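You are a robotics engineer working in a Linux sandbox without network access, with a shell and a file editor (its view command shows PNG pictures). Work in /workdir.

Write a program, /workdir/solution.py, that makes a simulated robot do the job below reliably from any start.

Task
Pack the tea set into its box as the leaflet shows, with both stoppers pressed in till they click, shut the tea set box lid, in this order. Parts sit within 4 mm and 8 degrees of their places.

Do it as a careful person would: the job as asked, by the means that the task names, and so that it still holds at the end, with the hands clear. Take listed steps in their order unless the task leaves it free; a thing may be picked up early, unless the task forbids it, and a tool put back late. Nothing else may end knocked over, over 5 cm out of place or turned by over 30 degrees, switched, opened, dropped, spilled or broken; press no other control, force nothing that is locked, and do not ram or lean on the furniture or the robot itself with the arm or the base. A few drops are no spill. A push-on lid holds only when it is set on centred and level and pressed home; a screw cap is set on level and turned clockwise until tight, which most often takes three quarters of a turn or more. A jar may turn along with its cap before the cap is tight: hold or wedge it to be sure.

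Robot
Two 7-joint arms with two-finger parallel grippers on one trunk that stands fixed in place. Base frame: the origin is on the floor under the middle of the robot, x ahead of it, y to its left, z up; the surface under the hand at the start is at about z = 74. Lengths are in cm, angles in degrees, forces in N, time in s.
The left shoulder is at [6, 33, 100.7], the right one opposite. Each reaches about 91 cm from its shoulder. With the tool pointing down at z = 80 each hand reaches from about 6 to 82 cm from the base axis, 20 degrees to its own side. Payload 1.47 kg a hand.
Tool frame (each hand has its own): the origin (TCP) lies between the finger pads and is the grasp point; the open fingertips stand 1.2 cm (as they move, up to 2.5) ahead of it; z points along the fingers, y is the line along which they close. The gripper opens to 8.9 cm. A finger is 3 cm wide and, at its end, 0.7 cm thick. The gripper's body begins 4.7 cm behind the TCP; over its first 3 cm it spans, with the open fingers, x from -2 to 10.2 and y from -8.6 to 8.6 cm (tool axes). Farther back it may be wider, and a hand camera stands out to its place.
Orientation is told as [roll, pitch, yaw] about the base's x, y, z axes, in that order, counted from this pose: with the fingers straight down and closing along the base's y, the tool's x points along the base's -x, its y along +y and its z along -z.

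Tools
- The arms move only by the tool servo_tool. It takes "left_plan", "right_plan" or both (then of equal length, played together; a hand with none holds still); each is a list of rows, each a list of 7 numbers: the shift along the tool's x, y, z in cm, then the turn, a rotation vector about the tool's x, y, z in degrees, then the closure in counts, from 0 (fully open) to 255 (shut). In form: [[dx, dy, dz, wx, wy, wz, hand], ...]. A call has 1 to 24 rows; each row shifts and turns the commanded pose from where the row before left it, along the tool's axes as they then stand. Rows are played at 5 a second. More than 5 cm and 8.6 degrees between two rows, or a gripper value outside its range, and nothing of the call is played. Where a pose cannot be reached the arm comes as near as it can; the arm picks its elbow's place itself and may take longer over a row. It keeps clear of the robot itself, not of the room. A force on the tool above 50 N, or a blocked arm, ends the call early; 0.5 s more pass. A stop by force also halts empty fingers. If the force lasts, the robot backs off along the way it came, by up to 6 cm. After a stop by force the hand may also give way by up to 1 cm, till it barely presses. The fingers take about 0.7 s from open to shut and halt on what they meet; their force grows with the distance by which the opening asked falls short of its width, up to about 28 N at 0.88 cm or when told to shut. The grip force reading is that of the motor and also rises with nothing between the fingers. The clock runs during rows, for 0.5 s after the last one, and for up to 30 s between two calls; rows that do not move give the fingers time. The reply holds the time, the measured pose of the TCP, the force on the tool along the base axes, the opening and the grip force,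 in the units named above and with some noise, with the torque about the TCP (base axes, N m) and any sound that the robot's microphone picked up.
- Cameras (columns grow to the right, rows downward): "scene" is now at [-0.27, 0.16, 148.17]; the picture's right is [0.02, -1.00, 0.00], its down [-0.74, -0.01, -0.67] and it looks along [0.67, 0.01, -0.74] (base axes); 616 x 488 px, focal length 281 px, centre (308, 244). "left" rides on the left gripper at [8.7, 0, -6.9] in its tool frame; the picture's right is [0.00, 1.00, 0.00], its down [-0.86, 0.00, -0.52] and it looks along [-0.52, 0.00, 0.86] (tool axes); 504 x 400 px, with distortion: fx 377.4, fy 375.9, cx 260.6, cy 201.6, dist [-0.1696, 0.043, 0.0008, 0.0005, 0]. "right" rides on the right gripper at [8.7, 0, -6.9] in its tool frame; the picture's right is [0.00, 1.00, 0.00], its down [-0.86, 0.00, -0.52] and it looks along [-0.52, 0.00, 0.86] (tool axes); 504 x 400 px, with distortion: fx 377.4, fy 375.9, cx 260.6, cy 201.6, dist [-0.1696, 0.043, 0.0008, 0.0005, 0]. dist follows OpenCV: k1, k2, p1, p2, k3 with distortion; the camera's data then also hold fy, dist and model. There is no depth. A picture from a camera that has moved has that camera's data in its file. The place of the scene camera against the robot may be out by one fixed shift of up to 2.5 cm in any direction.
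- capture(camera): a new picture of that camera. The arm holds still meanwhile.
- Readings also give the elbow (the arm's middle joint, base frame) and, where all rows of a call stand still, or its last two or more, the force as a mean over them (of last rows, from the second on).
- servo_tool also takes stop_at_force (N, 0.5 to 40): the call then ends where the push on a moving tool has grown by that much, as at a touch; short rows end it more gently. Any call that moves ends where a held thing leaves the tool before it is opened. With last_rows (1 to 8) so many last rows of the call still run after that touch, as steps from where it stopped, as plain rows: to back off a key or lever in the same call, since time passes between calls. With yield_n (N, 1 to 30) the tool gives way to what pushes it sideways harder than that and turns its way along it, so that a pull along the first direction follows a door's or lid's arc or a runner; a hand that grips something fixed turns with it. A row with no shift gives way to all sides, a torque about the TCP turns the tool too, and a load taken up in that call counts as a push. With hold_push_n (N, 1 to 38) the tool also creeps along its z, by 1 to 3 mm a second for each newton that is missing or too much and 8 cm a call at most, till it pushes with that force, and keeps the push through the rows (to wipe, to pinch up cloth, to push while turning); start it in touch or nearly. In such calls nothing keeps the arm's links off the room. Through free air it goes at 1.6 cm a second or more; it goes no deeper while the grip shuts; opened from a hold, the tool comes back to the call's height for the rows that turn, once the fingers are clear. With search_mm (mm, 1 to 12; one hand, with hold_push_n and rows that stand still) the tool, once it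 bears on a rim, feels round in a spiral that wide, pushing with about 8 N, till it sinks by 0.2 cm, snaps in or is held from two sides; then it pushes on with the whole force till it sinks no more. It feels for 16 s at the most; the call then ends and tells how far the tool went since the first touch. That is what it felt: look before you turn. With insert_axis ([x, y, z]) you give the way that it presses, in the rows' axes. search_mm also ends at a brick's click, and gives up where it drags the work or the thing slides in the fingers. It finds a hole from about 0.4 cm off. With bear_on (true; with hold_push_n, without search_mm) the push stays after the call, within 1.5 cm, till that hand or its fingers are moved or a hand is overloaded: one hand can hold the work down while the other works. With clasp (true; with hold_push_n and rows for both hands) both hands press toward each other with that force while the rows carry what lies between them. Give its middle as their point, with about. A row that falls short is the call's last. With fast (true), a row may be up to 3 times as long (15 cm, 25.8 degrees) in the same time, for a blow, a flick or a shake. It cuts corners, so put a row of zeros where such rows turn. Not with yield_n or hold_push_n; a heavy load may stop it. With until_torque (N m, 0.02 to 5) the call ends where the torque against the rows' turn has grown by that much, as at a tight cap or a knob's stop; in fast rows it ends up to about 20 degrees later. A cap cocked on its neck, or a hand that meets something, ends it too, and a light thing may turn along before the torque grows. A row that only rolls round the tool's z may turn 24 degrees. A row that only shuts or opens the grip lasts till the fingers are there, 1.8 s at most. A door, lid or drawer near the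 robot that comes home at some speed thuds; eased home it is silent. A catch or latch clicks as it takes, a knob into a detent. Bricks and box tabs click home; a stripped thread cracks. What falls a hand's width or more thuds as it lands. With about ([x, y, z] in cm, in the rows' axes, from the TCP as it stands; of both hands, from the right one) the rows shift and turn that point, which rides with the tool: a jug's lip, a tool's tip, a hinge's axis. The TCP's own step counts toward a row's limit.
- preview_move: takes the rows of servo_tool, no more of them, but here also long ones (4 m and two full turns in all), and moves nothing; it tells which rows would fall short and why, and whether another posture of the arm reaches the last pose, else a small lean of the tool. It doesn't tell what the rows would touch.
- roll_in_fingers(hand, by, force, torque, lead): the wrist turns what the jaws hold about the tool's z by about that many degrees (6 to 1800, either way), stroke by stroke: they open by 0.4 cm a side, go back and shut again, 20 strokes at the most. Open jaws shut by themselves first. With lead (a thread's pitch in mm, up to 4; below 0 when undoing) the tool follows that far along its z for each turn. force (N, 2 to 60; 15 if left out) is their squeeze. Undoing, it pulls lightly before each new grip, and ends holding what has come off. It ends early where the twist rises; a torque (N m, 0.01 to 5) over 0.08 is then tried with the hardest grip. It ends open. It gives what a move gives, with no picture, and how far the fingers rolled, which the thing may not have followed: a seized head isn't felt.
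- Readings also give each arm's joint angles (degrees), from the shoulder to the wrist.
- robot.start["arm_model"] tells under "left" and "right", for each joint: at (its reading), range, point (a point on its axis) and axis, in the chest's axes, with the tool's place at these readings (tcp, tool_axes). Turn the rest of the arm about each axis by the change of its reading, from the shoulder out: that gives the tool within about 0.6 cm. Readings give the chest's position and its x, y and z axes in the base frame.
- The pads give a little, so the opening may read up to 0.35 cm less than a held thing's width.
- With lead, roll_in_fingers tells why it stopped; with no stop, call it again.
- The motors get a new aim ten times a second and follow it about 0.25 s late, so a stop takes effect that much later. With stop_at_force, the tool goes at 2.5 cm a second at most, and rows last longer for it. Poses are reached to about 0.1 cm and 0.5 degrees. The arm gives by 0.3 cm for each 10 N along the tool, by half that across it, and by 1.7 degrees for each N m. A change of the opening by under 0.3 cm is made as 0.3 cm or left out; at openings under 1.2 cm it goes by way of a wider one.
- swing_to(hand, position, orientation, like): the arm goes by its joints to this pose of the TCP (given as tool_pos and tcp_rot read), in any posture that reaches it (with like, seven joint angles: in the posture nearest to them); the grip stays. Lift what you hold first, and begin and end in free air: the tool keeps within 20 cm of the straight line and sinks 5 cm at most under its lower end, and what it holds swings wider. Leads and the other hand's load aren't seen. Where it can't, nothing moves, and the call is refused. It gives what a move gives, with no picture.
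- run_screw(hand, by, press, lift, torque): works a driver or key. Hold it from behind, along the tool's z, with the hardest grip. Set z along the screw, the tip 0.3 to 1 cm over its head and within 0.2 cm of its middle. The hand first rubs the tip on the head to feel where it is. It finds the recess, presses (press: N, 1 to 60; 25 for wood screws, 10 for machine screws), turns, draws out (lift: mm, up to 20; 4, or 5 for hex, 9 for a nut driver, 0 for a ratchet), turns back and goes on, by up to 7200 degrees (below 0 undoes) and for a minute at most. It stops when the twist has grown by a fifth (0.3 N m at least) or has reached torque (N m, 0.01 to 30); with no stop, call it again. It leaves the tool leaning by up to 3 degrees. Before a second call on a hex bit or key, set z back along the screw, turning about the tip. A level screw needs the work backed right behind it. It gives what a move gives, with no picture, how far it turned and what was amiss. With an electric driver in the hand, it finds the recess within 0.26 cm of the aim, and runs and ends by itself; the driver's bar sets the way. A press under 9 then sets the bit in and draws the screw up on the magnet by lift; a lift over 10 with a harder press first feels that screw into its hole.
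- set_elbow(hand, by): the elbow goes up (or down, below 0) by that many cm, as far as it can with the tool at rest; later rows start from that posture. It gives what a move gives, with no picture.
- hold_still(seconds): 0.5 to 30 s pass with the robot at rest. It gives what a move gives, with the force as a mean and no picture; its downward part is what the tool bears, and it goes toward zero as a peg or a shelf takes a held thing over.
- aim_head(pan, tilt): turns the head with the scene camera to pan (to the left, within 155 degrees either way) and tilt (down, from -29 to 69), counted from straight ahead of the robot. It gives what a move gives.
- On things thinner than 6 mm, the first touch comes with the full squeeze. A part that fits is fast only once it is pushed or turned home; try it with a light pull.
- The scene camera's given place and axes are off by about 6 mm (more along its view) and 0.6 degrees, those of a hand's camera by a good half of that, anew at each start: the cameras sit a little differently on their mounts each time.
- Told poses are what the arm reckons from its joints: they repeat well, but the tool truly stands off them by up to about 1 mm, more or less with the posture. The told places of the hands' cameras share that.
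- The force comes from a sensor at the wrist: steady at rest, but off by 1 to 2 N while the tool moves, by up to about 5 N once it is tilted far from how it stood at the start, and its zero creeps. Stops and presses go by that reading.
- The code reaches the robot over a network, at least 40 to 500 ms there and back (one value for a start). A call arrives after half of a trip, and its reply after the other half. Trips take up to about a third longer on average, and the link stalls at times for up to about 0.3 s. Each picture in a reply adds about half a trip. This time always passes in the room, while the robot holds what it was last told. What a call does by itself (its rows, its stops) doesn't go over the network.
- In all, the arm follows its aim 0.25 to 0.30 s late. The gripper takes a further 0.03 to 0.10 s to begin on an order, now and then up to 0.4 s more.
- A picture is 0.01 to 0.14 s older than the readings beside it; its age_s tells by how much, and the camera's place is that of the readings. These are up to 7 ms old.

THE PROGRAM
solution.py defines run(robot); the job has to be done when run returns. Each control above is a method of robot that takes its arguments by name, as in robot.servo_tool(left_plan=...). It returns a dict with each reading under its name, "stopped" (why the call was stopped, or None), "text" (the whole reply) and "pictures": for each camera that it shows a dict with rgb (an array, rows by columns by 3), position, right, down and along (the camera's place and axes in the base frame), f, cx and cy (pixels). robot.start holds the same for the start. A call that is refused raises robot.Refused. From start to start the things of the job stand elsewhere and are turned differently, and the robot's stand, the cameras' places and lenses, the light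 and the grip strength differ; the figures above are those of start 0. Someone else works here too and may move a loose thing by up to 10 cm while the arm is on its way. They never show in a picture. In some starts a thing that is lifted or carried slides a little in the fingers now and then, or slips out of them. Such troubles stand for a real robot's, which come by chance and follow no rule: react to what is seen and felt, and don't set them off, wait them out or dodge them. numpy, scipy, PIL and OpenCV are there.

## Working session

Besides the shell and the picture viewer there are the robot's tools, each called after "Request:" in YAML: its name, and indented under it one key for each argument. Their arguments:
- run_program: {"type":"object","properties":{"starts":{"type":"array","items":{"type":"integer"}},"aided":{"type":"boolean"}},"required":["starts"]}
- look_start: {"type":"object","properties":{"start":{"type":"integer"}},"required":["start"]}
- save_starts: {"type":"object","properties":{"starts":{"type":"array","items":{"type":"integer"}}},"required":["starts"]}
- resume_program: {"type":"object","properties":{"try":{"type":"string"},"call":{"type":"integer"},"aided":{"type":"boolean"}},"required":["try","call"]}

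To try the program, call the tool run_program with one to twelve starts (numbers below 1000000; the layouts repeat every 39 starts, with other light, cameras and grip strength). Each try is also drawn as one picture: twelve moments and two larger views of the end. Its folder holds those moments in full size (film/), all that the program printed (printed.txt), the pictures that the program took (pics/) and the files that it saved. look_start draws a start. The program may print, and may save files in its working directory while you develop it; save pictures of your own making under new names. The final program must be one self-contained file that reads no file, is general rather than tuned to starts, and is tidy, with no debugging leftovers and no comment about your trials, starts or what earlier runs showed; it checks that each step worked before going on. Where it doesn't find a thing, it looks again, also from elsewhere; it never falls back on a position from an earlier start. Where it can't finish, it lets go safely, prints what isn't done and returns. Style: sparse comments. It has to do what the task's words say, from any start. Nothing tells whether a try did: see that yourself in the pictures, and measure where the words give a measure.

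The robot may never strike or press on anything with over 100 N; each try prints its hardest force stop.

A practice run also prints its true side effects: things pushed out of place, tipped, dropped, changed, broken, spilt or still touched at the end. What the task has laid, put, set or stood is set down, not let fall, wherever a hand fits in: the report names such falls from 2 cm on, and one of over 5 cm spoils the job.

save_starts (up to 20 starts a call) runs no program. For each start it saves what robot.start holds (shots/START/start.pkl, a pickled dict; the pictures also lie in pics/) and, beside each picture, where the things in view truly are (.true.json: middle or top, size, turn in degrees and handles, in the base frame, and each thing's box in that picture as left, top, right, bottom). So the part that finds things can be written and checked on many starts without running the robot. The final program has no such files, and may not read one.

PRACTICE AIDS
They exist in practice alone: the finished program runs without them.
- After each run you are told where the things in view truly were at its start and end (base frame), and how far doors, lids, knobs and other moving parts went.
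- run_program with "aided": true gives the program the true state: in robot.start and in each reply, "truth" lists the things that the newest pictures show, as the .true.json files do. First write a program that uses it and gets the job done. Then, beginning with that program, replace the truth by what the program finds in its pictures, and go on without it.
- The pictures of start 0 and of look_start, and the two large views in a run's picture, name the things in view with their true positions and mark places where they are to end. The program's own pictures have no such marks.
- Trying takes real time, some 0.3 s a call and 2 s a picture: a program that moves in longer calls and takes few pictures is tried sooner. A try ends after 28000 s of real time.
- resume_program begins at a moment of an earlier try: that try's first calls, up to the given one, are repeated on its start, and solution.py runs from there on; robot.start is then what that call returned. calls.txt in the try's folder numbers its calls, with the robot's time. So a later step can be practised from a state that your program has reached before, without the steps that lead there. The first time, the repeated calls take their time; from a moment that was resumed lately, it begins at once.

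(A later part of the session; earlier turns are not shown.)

```bash
cd /workdir/dev; cat replay.py; sed -n 1,60p trace.py; sh tr.sh 060_start203 105 120 190
```

```text
import os
# rebuild the planner's state at a call of a run
from pics import *
import re,os
K={k.name:k for k in KINDS}
class Fake:
    def __init__(s,st): s.start=st
def state_at(run,call):
    d=glob.glob(f'/workdir/runs/{run}*')[0];s=int(d.split('start')[1]);P=pics(run);p=[q for q in P if q['n']<=call][-1]
    pk=Packer(Fake(pickle.load(open(f'/workdir/shots/{s%39}/start.pkl','rb'))));w=pk.world
    sc=next(q for q in (pics(os.environ['BASE']) if 'BASE' in os.environ else P) if q['side']=='scene');w.box=P[min(11,len(P)-1)]['box'];scene=View(sc['pic'],np.median(View(sc['pic']).tone[...,:2],(0,1)))
    b=find_box(scene)[0];scene.pose=frame(w.box[:3,3]-b[:3,3])@scene.told;w.furnish(scene);w.box=p['box'];w.angle=p['angle']
    w.parts=[Part(K[k],T,seat=None if i is None else SEATS[i],trust=1) for k,T,i in p['parts']]
    m=np.load(d+'/map.npz');w.seen,w.bare,w.clutter=m['seen'],m['bare'],m['clutter']
    for l in open(d+'/trace.txt'):
        m=re.match(r'(\d+) \d+ ([lr]) \S+ \d+ \[(.*?)\] \[(.*?)\] F .* o (\S+) .* J \[(.*?)\]',l)
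        if m and int(m[1])<=call:
            a=pk.arms[m[2]=='r'];f=lambda t:[float(x) for x in t.split()];r=dict(a.reading)
            r.update({a.side+'_tool_pos':f(m[3]),a.side+'_tcp_rot':f(m[4]),a.side+'_opening':float(m[5]),a.side+'_joint angles':f(m[6])});a.reading=r;a.opening=float(m[5]);a.aimed=a.pose
    return pk,P


# ---- development tracing
import pickle, traceback, sys, time
_LOG, _PICS, _TXT = [], [], []
np.set_printoptions(precision=2, suppress=True, linewidth=200)
def _say(*a): _TXT.append(' '.join(str(x) for x in a))
def _elbow(h, out):
    a = copy.copy(next(a for a in _P.arms if a.side == h)); a.reading = out
    return np.round(out[h + '_elbow'] - a.chain.forward(a.chain.solve(a.state[None])[0])[2][0, 3]).astype(int)
class _Robot:
    def __init__(s, r): s.r, s.start, s.Refused, s.n, s.clock, s.truth = r, r.start, r.Refused, 0, 0, []
    def __getattr__(s, name):
        def call(**k):
            try: out = getattr(s.r, name)(**k)
            except s.Refused as e: _say('   REFUSED', name, str(e)[:80]); raise
            s.n += 1; s.clock = out.get('clock', s.clock)
            who = [f.name for f in traceback.extract_stack()[:-1] if f.name not in ('w', '<module>', 'run', 'work', 'play', 'follow', '_run0') and 'solution' in f.filename][-4:]
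            if len(_PICS) >= _LIMIT['pics']: raise _Abort
            if name == 'capture':
                p = dict(out['pictures'][k['camera']]); p['rgb'] = cv2.imencode('.png', p['rgb'])[1]
                arm = next((a for a in _P.arms if a.side == k['camera']), None); s.truth = out.get('truth', [])
                _PICS.append(dict(n=s.n, who=who, pic=p, side=k['camera'], truth=s.truth, tool=arm and arm.pose, opening=arm and float(arm.read('opening')), eye=arm and arm.eye.copy(), balance=arm and arm.balance.copy(),
                                  box=_P.world.box.copy(), angle=_P.world.angle, load=arm and arm.load and (arm.load.kind.name, arm.load.pose.copy()), parts=[(q.kind.name, q.pose.copy(), q.seat and SEATS.index(q.seat)) for q in _P.world.parts]))
                _say(s.n, 'PIC', len(_PICS) - 1, k['camera'], '>'.join(who))
            else:
                h = k.get('hand') or ('left' if 'left_plan' in k else 'right')
                heard = [l for l in out['text'].splitlines() if l.startswith('heard')]
                _say(s.n, '%.0f' % s.clock, h[0], '>'.join(who), len(k.get(h + '_plan', [])), np.array(out[h + '_tool_pos']), np.array(out[h + '_tcp_rot']), 'F', np.array(out[h + '_wrist_force']), 'o', out[h + '_opening'], out[h + '_grip_force'], 'J', np.round(out[h + '_joint angles']).astype(int), 'M', np.array(out[h + '_moment']), *heard, (out['stopped'] or '')[:90])
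            return out
        return call
def _wrap(name):
    f = globals()[name]
    def w(view, *a, **k):
        r = f(view, *a, **k)
        caller = sys._getframe(1).f_code.co_name
        if caller not in ('fit_part', 'judge', 'find_pockets', 'turn_of', 'any_way_up'):
            T0 = a[1] if name != 'find_pockets' else a[0]; B = k.get('axes', a[5] if len(a) > 5 else None); B = T0 if B is None else B
            _say('   ', caller, getattr(a[0], 'name', 'box'), 'agree %.2f' % r[1], 'd', twist(inverse(B) @ r[0] @ inverse(T0) @ B)[:3], 'rot', B[:3, :3].T @ Rotation.from_matrix(r[0][:3, :3] @ T0[:3, :3].T).as_rotvec(degrees=True))
        return r
    globals()[name] = w
for _n in ('fit', 'fit_part', 'find_pockets'): _wrap(_n)
_judge = judge
def judge(view, guesses):
    o = _judge(view, guesses)
    if sys._getframe(1).f_code.co_name == 'inspect': _say('    judge', [(v.kind.name, round(float(v.score), 2), round(float(v.shown), 2), (v.pose - guesses[0][1])[:2, 3].round(2).tolist()) for v in o])
    return o
_print = print
class _Abort(BaseException): pass
_LIMIT = dict(pics=150, prints=10)
_NP = [0]
def print(*a):
    if sys.exc_info()[0] not in (None, Mishap): _say(traceback.format_exc()); _print('BUG', traceback.format_exc()[-250:])
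    _say('!!', *a); _print('[%d]' % _P.robot.n, *a); _NP[0] += 1
    if _NP[0] == _LIMIT['prints']: _LIMIT['pics'] = 0; raise _Abort
def _true(part):
    tr = _P.robot.truth; box = [t for t in tr if t['name'] == 'tea set box']; key = part.kind.name.split()[-1]
    ts = [t for t in tr if t['name'].endswith(key)]
    if not ts: return None
    t = min(ts, key=lambda t: norm(np.array(t['centre']) - apply(part.pose, (0, 0, part.kind.height / 2))))
105 187 r park>go>swing 0 [27.96 -47.98 111.97] [-0.1 10.3 169.8] F [-0.2 0. 0.4] o 8.89 0.1 
106 189 l travel>go>swing 0 [56.86 32.41 81.28] [0.2 -0.1 111.1] F [0.2 0.2 -0.1] o 6.61 0.0 
107 190 l travel>go>grip 1 [56.85 32.45 81.29] [0.2 -0.1 111.1] F [0.4 0.2 -0.2] o 8.4 0.0 
108 PIC 28 left reach_for>look>look
 judge [('pot', 0.85, 1.0, [0.0, -0.1])]
 ## reach_for ('pot', ([56.8 , 32.31, 74.]), -99, 'left', ([56.8 , 32.31, 77.3 , -68.55, 0.]), ([57.43, 4.64, 78.06, 36.73, 0.]), (1.2), ('true', [-0.14, -0.04, 0.02], 'yaw', 0, 'tilt', 0, '
109 192 l take>align>line 3 [56.84 32.31 80.31] [0.2 -0.1 111.1] F [0. 0. 0.4] o 8.4 0.0 
110 195 l pack>take>line 8 [56.89 32.33 77.34] [0.1 -0.1 111.5] F [0.3 -0.2 0.2] o 8.4 0.1 
111 196 l pack>take>grip 1 [56.9 32.33 77.34] [0.2 -0.1 111.6] F [0.6 0. 0.] o 7.18 25.2 
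112 198 l pack>take>line 5 [56.83 32.33 81.3] [0.2 -0.1 111.6] F [0.4 0.4 -0.7] o 7.18 25.0 
113 200 l carry>go>swing 0 [34.8 56.77 95.46] [-0.1 0.2 -159.] F [0.1 -0.1 -0.8] o 7.18 24.9 
114 203 l carry>go>swing 0 [57.45 4.74 106.05] [0. -0.2 -143.2] F [0.5 0. -0.7] o 7.18 25.2 
115 205 l carry>go>swing 0 [57.49 4.65 82.1] [0. -0.2 -143.3] F [0.4 0. -0.8] o 7.18 25.5 
116 PIC 29 left sight_load>look>look
 sight_load pot agree 0.71 d [-0.06 0.03 -0.02] rot [0.2 -0.81 -0.]
 <genexpr> pot agree 0.77 d [-0.04 0.03 0.01] rot [0.14 -0.24 0.6]
 <genexpr> pot agree 0.79 d [-0. 0.01 0.01] rot [0.09 0.18 -0.47]
 <genexpr> pot agree 0.60 d [-0.07 -0.03 0.09] rot [0.01 1.13 -0.13]
 <genexpr> pot agree 0.53 d [-0.05 -0.03 0.02] rot [-0.06 -0.61 -0.65]
 <genexpr> pot agree 0.46 d [0.05 -0.04 0.01] rot [0.09 0.14 -0.21]
 settle box agree 0.20 d [0.02 -0.04 0.06] rot [0. 0. -0.12]
 settle box agree 0.40 d [0.01 0.16 0.05] rot [0. 0. -0.23]
 settle box agree 0.45 d [0.05 0.06 -0.] rot [0. 0. 0.01]
!! Setback: the box is not where it was
117 207 l recover>go>swing 0 [57.49 4.65 85.13] [0. -0.2 -143.3] F [0.6 0.4 -1.] o 7.18 25.3 
118 209 l recover>go>swing 0 [61.5 12.89 108.32] [-0.1 0. -122.8] F [0.8 -0.1 -1.4] o 7.18 25.1 
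119 211 l recover>go>swing 0 [51.38 58.39 87.3] [0. -0.1 -128.5] F [0.6 0.1 -0.8] o 7.18 25.3 
120 213 l recover>go>swing 0 [56.83 32.32 81.32] [-0.3 0.2 111.6] F [0.3 0.1 -0.9] o 7.18 25.0 
```

```bash
cd /workdir/dev; grep -E "^(12[6-9]|13[1-2]) " ../runs/060_start202/trace.txt | sed 's/F \[.*J/J/' | cut -c1-170; cat > q5.py <<'EOF'
from replay import *
import sys
run,c=sys.argv[1],int(sys.argv[2])
a0,P=state_at(run,c-1);a1,_=state_at(run,c)
i=[k for k in (0,1) if norm(a0.arms[k].pose-a1.arms[k].pose).max()>0.1][0]
arm=a0.arms[i];q,poses=arm.chain.sweep(arm.posture,a1.arms[i].posture);w=a0.world
print('plan joints',np.degrees(arm.chain.solve(a1.arms[i].state[None])[0][0]).round())
L=inverse(lid_frame(w.box,w.angle))
for j,T in list(zip(q,poses))[::max(1,len(q)//22)]:
    c_,r=arm.chain.balls(j[None]);pts=arm.chain.forward(j[None])[2][0]
    g=np.array([w.gaps(c_[:,k:k+1],r[k:k+1],TRUNK[:0]+0 if 0 else TRUNK+[0,0,-300,0])[0] for k in range(len(r))])
    hb=hand_balls(arm.opening,None);h=np.array([w.gaps(apply(T,hb[k:k+1,:3])[None],hb[k:k+1,3],TRUNK+[0,0,-300,0])[0] for k in range(len(hb))])
    print(T[:3,3].round(0),'link',g.argmin(),g.min().round(1),'hand',hb[h.argmin(),:3].round(1),h.min().round(1),'lidframe j5',apply(L,pts[5]).round(1),'j6',apply(L,pts[6]).round(1),'el',apply(L,pts[3]).round(0))
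EOF
./py q5.py 060_start202 128; ./py q5.py 060_start202 129
```

```text
126 240 l fill>pack>take>line 5 [ 48.86 -35.66  83.09] [ -0.1  36.  164.9] J [ 65  70  -2  40 -33  50  66] M [-0.1   0.06 -0.07] 
127 244 l pack>carry>go>swing 0 [ 48.86 -35.63  87.81] [ -0.2  36.1 164.9] J [ 65  66  -2  39 -32  54  64] M [-0.05  0.14 -0.04] 
128 249 l pack>carry>go>swing 0 [60.52  6.2  86.96] [ 0.  36.3 95.9] J [  16   25    2  107   50   44 -102] M [0.08 0.   0.  ] 
129 250 l pack>carry>go>swing 0 [53.64 20.24 83.85] [ 0.2 36.1 61.1] J [   2   26   -1  107   34   70 -136] M [ 0.18 -0.07 -0.04] 
131 254 l _recover>recover>go>swing 0 [50.95  9.28 87.48] [-0.1 36.  97.6] J [  13    8    6  130   56   39 -107] M [ 0.16  0.08 -0.03] 
132 256 l _recover>recover>go>swing 0 [55.11 -5.53 87.75] [  0.1  35.7 110.1] J [ 26  22  11 114  48  21 -77] M [ 0.08  0.07 -0.02] stopped (left hand): the arm was block
plan joints [  17.   25.    0.  107.   51.   45. -103.]
[ 49. -36.  88.] link 9 6.4 hand [-1.2  3.1  1.9] 6.2 lidframe j5 [30.6 32.1  5.7] j6 [39.5 24.7  1.6] el [-1. 38. 19.]
[ 50. -34.  87.] link 9 5.6 hand [-1.2  3.1  1.9] 5.6 lidframe j5 [29.5 31.7  4. ] j6 [38.2 24.1 -0.2] el [-2. 39. 18.]
[ 51. -33.  87.] link 9 4.9 hand [-1.2  3.1  1.9] 5.1 lidframe j5 [28.3 31.4  2.4] j6 [36.8 23.5 -1.8] el [-2. 39. 17.]
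[ 52. -31.  87.] link 10 4.3 hand [-1.2  3.1  1.9] 4.7 lidframe j5 [27.1 31.   0.8] j6 [35.4 22.9 -3.4] el [-3. 40. 17.]
[ 53. -29.  86.] link 10 3.6 hand [-1.2  3.1  1.9] 4.8 lidframe j5 [25.8 30.6 -0.8] j6 [33.9 22.3 -4.9] el [-4. 40. 16.]
[ 54. -28.  86.] link 10 3.1 hand [-1.2  3.1  1.9] 5.6 lidframe j5 [24.4 30.3 -2.2] j6 [32.3 21.8 -6.3] el [-4. 41. 15.]
[ 55. -26.  86.] link 10 2.8 hand [-1.2  3.1  1.9] 5.9 lidframe j5 [22.9 30.  -3.6] j6 [30.7 21.4 -7.7] el [-5. 41. 14.]
[ 56. -25.  85.] link 10 2.8 hand [-1.2  3.1  1.9] 5.8 lidframe j5 [21.4 29.7 -4.9] j6 [29.  20.9 -9. ] el [-6. 42. 13.]
[ 56. -23.  85.] link 11 2.9 hand [-1.2  3.1  1.9] 5.7 lidframe j5 [19.8 29.4 -6.1] j6 [ 27.3  20.5 -10.2] el [-7. 42. 13.]
[ 57. -21.  85.] link 10 3.3 hand [ -4.6   0.  -11.2] 5.4 lidframe j5 [18.2 29.2 -7.2] j6 [ 25.5  20.1 -11.3] el [-8. 43. 12.]
[ 58. -20.  85.] link 10 3.6 hand [-4.6  0.  -9.3] 5.5 lidframe j5 [16.6 28.9 -8.2] j6 [ 23.7  19.7 -12.3] el [-8. 43. 12.]
[ 58. -18.  85.] link 10 4.1 hand [-4.6  0.  -9.3] 6.0 lidframe j5 [14.9 28.7 -9.2] j6 [ 21.9  19.4 -13.3] el [-9. 44. 11.]
[ 58. -17.  85.] link 10 4.5 hand [-1.2 -3.1  1.9] 5.4 lidframe j5 [ 13.2  28.5 -10.1] j6 [ 20.   19.1 -14.2] el [-10.  45.  11.]
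[ 59. -15.  85.] link 10 4.9 hand [-1.2 -3.1  1.9] 4.9 lidframe j5 [ 11.4  28.3 -10.8] j6 [ 18.1  18.8 -15. ] el [-11.  45.  10.]
[ 59. -13.  85.] link 10 5.3 hand [-1.2 -3.1  1.9] 4.8 lidframe j5 [  9.7  28.2 -11.5] j6 [ 16.1  18.5 -15.7] el [-12.  46.  10.]
[ 60. -12.  85.] link 10 5.7 hand [-1.2 -3.1  1.9] 5.1 lidframe j5 [  7.9  28.  -12.1] j6 [ 14.2  18.3 -16.3] el [-13.  46.  10.]
[ 60. -10.  85.] link 10 6.0 hand [-1.2 -3.1  1.9] 5.2 lidframe j5 [  6.1  27.9 -12.6] j6 [ 12.2  18.1 -16.8] el [-14.  47.   9.]
[60. -9. 86.] link 10 6.3 hand [-1.2 -3.1  1.9] 5.3 lidframe j5 [  4.3  27.8 -13. ] j6 [ 10.2  17.9 -17.3] el [-15.  47.   9.]
[60. -7. 86.] link 10 6.5 hand [-1.2 -3.1  1.9] 5.4 lidframe j5 [  2.5  27.7 -13.3] j6 [  8.2  17.7 -17.6] el [-16.  48.   9.]
[60. -5. 86.] link 10 6.7 hand [-1.2 -3.1  1.9] 5.5 lidframe j5 [  0.6  27.7 -13.5] j6 [  6.2  17.6 -17.9] el [-16.  49.   9.]
[61. -4. 86.] link 10 6.8 hand [-1.2 -3.1  1.9] 5.7 lidframe j5 [ -1.2  27.6 -13.6] j6 [  4.2  17.4 -18.1] el [-17.  49.   9.]
[61. -2. 86.] link 10 6.9 hand [-1.2 -3.1  1.9] 5.8 lidframe j5 [ -3.   27.6 -13.7] j6 [  2.1  17.3 -18.2] el [-18.  50.   9.]
[61. -1. 86.] link 10 6.9 hand [-1.2 -3.1  1.9] 6.0 lidframe j5 [ -4.8  27.6 -13.6] j6 [  0.1  17.2 -18.1] el [-19.  50.   9.]
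[61.  1. 86.] link 10 6.9 hand [-1.2 -3.1  1.9] 6.2 lidframe j5 [ -6.5  27.6 -13.5] j6 [ -1.9  17.2 -18.1] el [-20.  51.   9.]
[61.  2. 87.] link 10 6.8 hand [-1.2 -3.1  1.9] 6.4 lidframe j5 [ -8.3  27.6 -13.3] j6 [ -3.8  17.1 -17.9] el [-21.  52.   9.]
[61.  4. 87.] link 10 6.6 hand [-1.2 -3.1  1.9] 6.7 lidframe j5 [-10.   27.7 -12.9] j6 [ -5.8  17.  -17.6] el [-21.  52.   9.]
[61.  6. 87.] link 10 6.4 hand [-1.2 -3.1  1.9] 6.9 lidframe j5 [-11.7  27.7 -12.5] j6 [ -7.8  17.  -17.2] el [-22.  53.  10.]
plan joints [   2.   26.    0.  107.   34.   69. -136.]
[61.  6. 87.] link 10 6.4 hand [-1.2 -3.1  1.9] 7.0 lidframe j5 [-12.2  27.8 -12.4] j6 [ -8.4  17.  -17.1] el [-22.  53.  10.]
[60.  7. 87.] link 10 6.4 hand [-1.2 -3.1  1.9] 6.7 lidframe j5 [-13.   27.6 -12.6] j6 [ -9.2  16.8 -17.1] el [-23.  53.  10.]
[60.  8. 86.] link 10 6.5 hand [-1.2  3.1  1.9] 6.5 lidframe j5 [-13.8  27.5 -12.9] j6 [ -9.9  16.6 -17.1] el [-23.  53.  10.]
[60.  9. 86.] link 10 6.6 hand [-1.2  3.1  1.9] 6.2 lidframe j5 [-14.5  27.4 -13.1] j6 [-10.7  16.4 -17. ] el [-23.  53.  10.]
[59.  9. 86.] link 10 6.6 hand [-1.2  3.1  1.9] 6.0 lidframe j5 [-15.3  27.3 -13.3] j6 [-11.4  16.2 -17. ] el [-23.  53.   9.]
[59. 10. 86.] link 10 6.7 hand [-1.2  3.1  1.9] 5.8 lidframe j5 [-16.1  27.1 -13.4] j6 [-12.2  16.  -16.9] el [-24.  53.   9.]
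[59. 11. 86.] link 10 6.8 hand [-1.2  3.1  1.9] 5.5 lidframe j5 [-16.9  27.  -13.6] j6 [-13.   15.8 -16.8] el [-24.  53.   9.]
[58. 12. 85.] link 10 6.8 hand [-1.2  3.1  1.9] 5.3 lidframe j5 [-17.7  26.9 -13.8] j6 [-13.8  15.6 -16.7] el [-24.  53.   9.]
[58. 13. 85.] link 10 6.9 hand [-1.2  3.1  1.9] 5.1 lidframe j5 [-18.5  26.8 -13.9] j6 [-14.6  15.5 -16.6] el [-24.  53.   9.]
[58. 13. 85.] link 10 7.0 hand [-1.2  3.1  1.9] 4.9 lidframe j5 [-19.3  26.7 -14. ] j6 [-15.4  15.3 -16.5] el [-25.  53.   9.]
[57. 14. 85.] link 10 7.2 hand [-1.2  3.1  1.9] 4.8 lidframe j5 [-20.1  26.7 -14.2] j6 [-16.2  15.1 -16.4] el [-25.  53.   9.]
[57. 15. 85.] link 10 7.4 hand [-1.2  3.1  1.9] 4.6 lidframe j5 [-20.9  26.6 -14.3] j6 [-17.   15.  -16.2] el [-25.  53.   9.]
[56. 16. 84.] link 10 7.6 hand [-1.2 -3.1  1.9] 4.4 lidframe j5 [-21.7  26.5 -14.4] j6 [-17.9  14.9 -16. ] el [-25.  52.   9.]
[56. 17. 84.] link 10 7.8 hand [ 0.   6.2 -5.4] 4.3 lidframe j5 [-22.5  26.4 -14.4] j6 [-18.7  14.8 -15.8] el [-26.  52.   9.]
[55. 18. 84.] link 10 8.1 hand [ 0.   6.2 -5.4] 3.7 lidframe j5 [-23.3  26.3 -14.5] j6 [-19.5  14.7 -15.6] el [-26.  52.   9.]
[55. 19. 84.] link 10 8.4 hand [ 0.   6.2 -5.4] 3.3 lidframe j5 [-24.1  26.3 -14.6] j6 [-20.3  14.6 -15.4] el [-26.  52.   9.]
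[54. 19. 84.] link 10 8.7 hand [ 0.   6.2 -5.4] 3.0 lidframe j5 [-24.9  26.2 -14.6] j6 [-21.2  14.5 -15.1] el [-26.  52.   9.]
[54. 20. 84.] link 10 9.1 hand [ 0.   6.2 -5.4] 2.8 lidframe j5 [-25.7  26.1 -14.6] j6 [-22.   14.4 -14.8] el [-27.  52.   9.]
```

```bash
cd /workdir; sh dev/build.sh final; cat >> solution.py <<'EOF'

def run(robot):
    import pickle
    pk = Packer(robot); out = []
    for arm in pk.arms[::-1]: arm.swing(arm.posture_at(arm.home))
    robot.aim_head(pan=0, tilt=35)
    for arm, s in zip(pk.arms, (1, -1)):
        other = pk.arms[s > 0]
        for st in ((45, 0, 100, 0, 0), (45, 0, 100, 70, 50), (45, 0, 100, -90, 50), (35, -15, 100, -30, 30), (55, 30, 100, 0, 0)):
            state = arm.chain.unwound(np.array(st) * [1, s, 1, s, 1])
            try: arm.swing(arm.posture_at(state))
            except Exception as e: print(e); continue
            out.append((arm.side, arm.read('joint angles'), arm.pose, robot.capture(camera='scene')['pictures']['scene']))
        arm.swing(arm.posture_at(arm.home))
    pickle.dump(out, open('arm.pkl', 'wb'))
EOF
```

```text
(no output)
```

Request:
run_program:
  starts: [3]
  aided: true

```text
start 3: the program ran to its end; ended at 51 s after 25 calls; force stops 0; side effects: none; picture: runs/061_start3/film.png
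truly, at the start (base frame, cm): tea set box middle [70.0, 4.5, 75.8], turned -94.0 degrees; celadon pot middle [86.0, 35.2, 76.4], turned -88.0 degrees; celadon pot lid middle [68.9, 29.1, 75.4], turned -174.0 degrees; celadon pitcher middle [72.2, -20.6, 76.6], turned 83.0 degrees; celadon strainer middle [78.0, -40.3, 75.2], turned -128.0 degrees; small caddy middle [74.1, 38.5, 76.5], turned -108.0 degrees; small caddy middle [51.4, -30.0, 76.5], turned -132.0 degrees; celadon cup middle [51.5, 43.2, 75.5], turned 24.0 degrees; celadon cup middle [75.5, 30.0, 75.5], turned 177.0 degrees; celadon cup middle [48.0, 27.4, 75.5], turned 100.0 degrees; celadon cup middle [55.6, -20.2, 75.5], turned 75.0 degrees; celadon cup middle [73.2, -29.4, 75.5], turned -53.0 degrees; celadon cup middle [61.8, -34.0, 75.5], turned 179.0 degrees; clay tea pet middle [64.6, 42.2, 75.4], turned 24.0 degrees; clay lid rest middle [52.8, -40.8, 75.3], turned 54.0 degrees; bamboo scoop middle [81.9, -28.5, 74.7], turned -92.0 degrees
truly, at the end (base frame, cm): tea set box middle [70.0, 4.5, 75.8], turned -94.0 degrees; celadon pot middle [86.0, 35.2, 76.4], turned -88.0 degrees; celadon pot lid middle [68.9, 29.1, 75.4], turned -174.0 degrees; celadon pitcher middle [72.2, -20.6, 76.6], turned 83.0 degrees; celadon strainer middle [78.0, -40.3, 75.2], turned -128.0 degrees; small caddy middle [74.1, 38.5, 76.5], turned -108.0 degrees; small caddy middle [51.4, -30.0, 76.5], turned -132.0 degrees; celadon cup middle [51.5, 43.2, 75.5], turned 24.0 degrees; celadon cup middle [75.5, 30.0, 75.5], turned 177.0 degrees; celadon cup middle [48.0, 27.4, 75.5], turned 100.0 degrees; celadon cup middle [55.6, -20.2, 75.5], turned 75.0 degrees; celadon cup middle [73.2, -29.4, 75.5], turned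 -53.0 degrees; celadon cup middle [61.8, -34.0, 75.5], turned 179.0 degrees; clay tea pet middle [64.6, 42.2, 75.4], turned 24.0 degrees; clay lid rest middle [52.8, -40.8, 75.3], turned 54.0 degrees; bamboo scoop middle [81.9, -28.5, 74.7], turned -92.0 degrees
```

```bash
cd /workdir; sh dev/build.sh; cd dev; cat > armv.py <<'EOF'
from pics import *
import sys
st=pickle.load(open('/workdir/shots/3/start.pkl','rb'));D=pickle.load(open('/workdir/runs/061_start3/arm.pkl','rb'));ims=[]
for i in map(int,sys.argv[1:]):
    side,q,T,pic=D[i];ch=Chain(st,side);v=View(pic);q=np.radians(q)[None];c,r=ch.balls(q);c=c[0];k=2.2
    im=cv2.resize(pic['rgb'][...,::-1],None,fx=k,fy=k,interpolation=cv2.INTER_CUBIC)
    mask=np.zeros(im.shape[:2],np.uint8)
    hb=np.r_[np.c_[c,r],np.c_[apply(T,BODY_BALLS[:,:3]),BODY_BALLS[:,3]]]
    sph=Rotation.random(300,random_state=0).apply([0,0,1.])
    for b in hb: cv2.fillConvexPoly(mask,cv2.convexHull((v.project(b[:3]+b[3]*sph)*k).astype(np.int32)),1)
    cv2.drawContours(im,cv2.findContours(mask,cv2.RETR_LIST,cv2.CHAIN_APPROX_NONE)[0],-1,(0,0,255),1)
    _,_,pts,ax=ch.forward(q)
    for j in (3,5): cv2.line(im,*(tuple((v.project(pts[0,j]+d*ax[0,j])*k).astype(int).tolist()) for d in (0,10)),(255,0,0),2)
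    x,y=np.clip(v.project(pts[0,5]*0.6+pts[0,3]*0.4)*k,(375,330),(616*k-375,488*k-330)).astype(int);im=im[y-330:y+330,x-375:x+375].copy()
    cv2.putText(im,'%d %s'%(i,np.degrees(q[0]).round()),(5,20),0,0.6,(0,0,255),2);ims.append(im)
sheet(ims,2)
EOF
./py armv.py 0 1 2 3
```

```text
(no output)
```

View /workdir/dev/v.png

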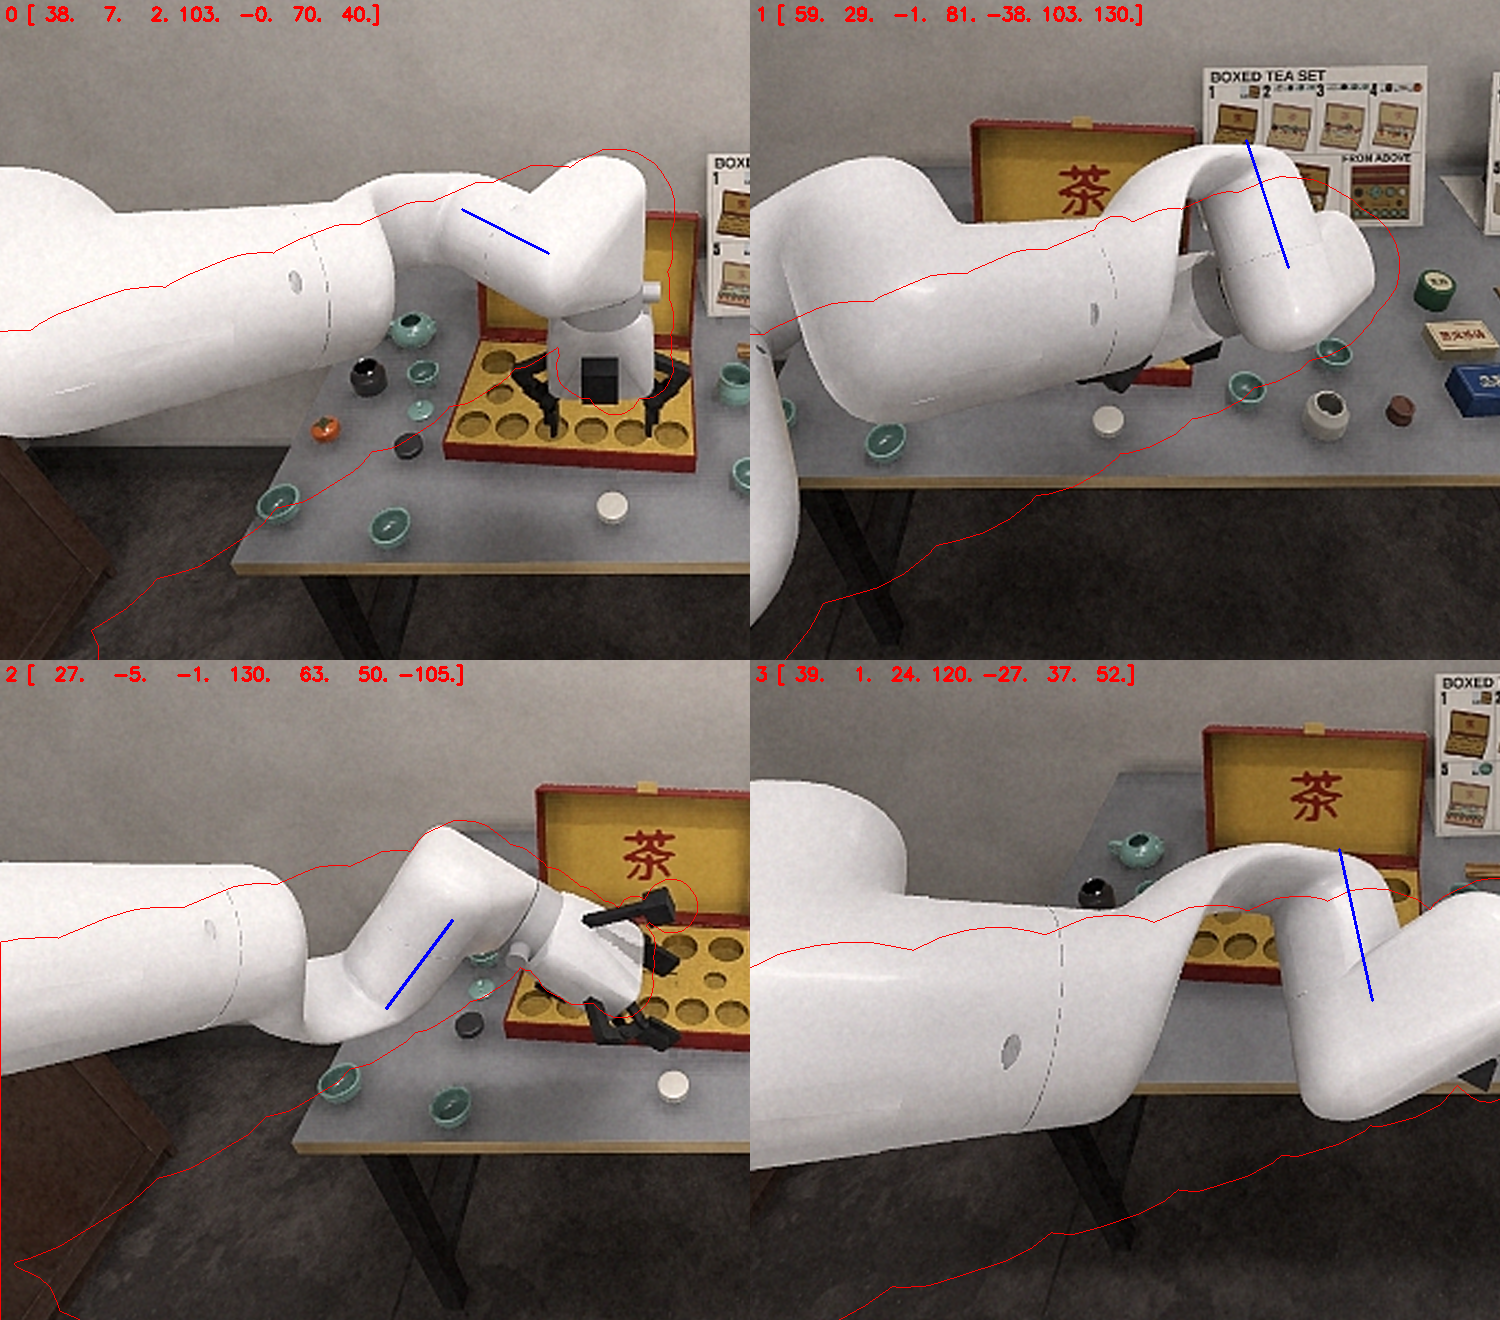

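```bash
cd /workdir/dev; ./py - <<'EOF'
from pics import *
st=pickle.load(open('/workdir/shots/3/start.pkl','rb'))
for s in SIDES:
    ch=Chain(st,s);_,_,p,a=ch.forward(np.zeros((1,7)));print(s,p[0].round(1).tolist(),a[0].round(2).tolist())
EOF
cat > c45.py <<'EOF'
from ed import *
cut(B, "    def balls(self, q):", "    def sweep(self", '''    def balls(self, q):
        """Balls that fill the links."""
        _, _, points, axes = self.forward(q)
        joint = LINK_BALLS[:, 0].astype(int)
        along, aside, radii = LINK_BALLS[:, 1:].T
        return points[:, joint] + along[:, None] * axes[:, joint - 1] + aside[:, None] * axes[:, joint], radii

''')
sub(B, '''

class Chain:''', '''# (joint, place along the axis of the joint before it, place along its own axis, radius)
LINK_BALLS = np.array([(3, 0, y, 6.3) for y in (-4, 4)] + [(5, d, 0, 5.4) for d in (-34, -29, -24, -19.5)] +
                      [(5, -14.5, 4, 4), (5, -10, 7, 3.8), (5, -5, 7.5, 3.8), (5, 0, 7.3, 4.3), (5, 0, 3, 4.4), (5, 0, -1, 4.6)])


class Chain:''')
EOF
python3 c45.py; cd ..; sh dev/build.sh; cd dev; ./py armv.py 0 1 7 8
```

```text
left [[6.0, 33.0, 100.7], [6.0, 33.0, 100.7], [6.0, 33.0, 130.0], [11.2, 33.0, 130.0], [3.5, 33.0, 164.2], [3.5, 33.0, 164.2], [-4.1, 33.0, 173.9]] [[0.0, 0.0, -1.0], [-0.0, 1.0, 0.0], [0.0, 0.0, -1.0], [-0.0, 1.0, 0.0], [-0.0, -0.0, -1.0], [-0.0, 1.0, -0.0], [-0.0, -0.0, -1.0]]
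right [[6.0, -33.0, 100.7], [6.0, -33.0, 100.7], [6.0, -33.0, 130.0], [11.3, -33.0, 130.0], [3.5, -33.0, 164.2], [3.5, -33.0, 164.2], [-4.1, -33.0, 173.9]] [[0.0, 0.0, 1.0], [-0.0, 1.0, 0.0], [0.0, 0.0, 1.0], [-0.0, 1.0, 0.0], [0.0, 0.0, 1.0], [-0.0, 1.0, 0.0], [-0.0, -0.0, 1.0]]
```

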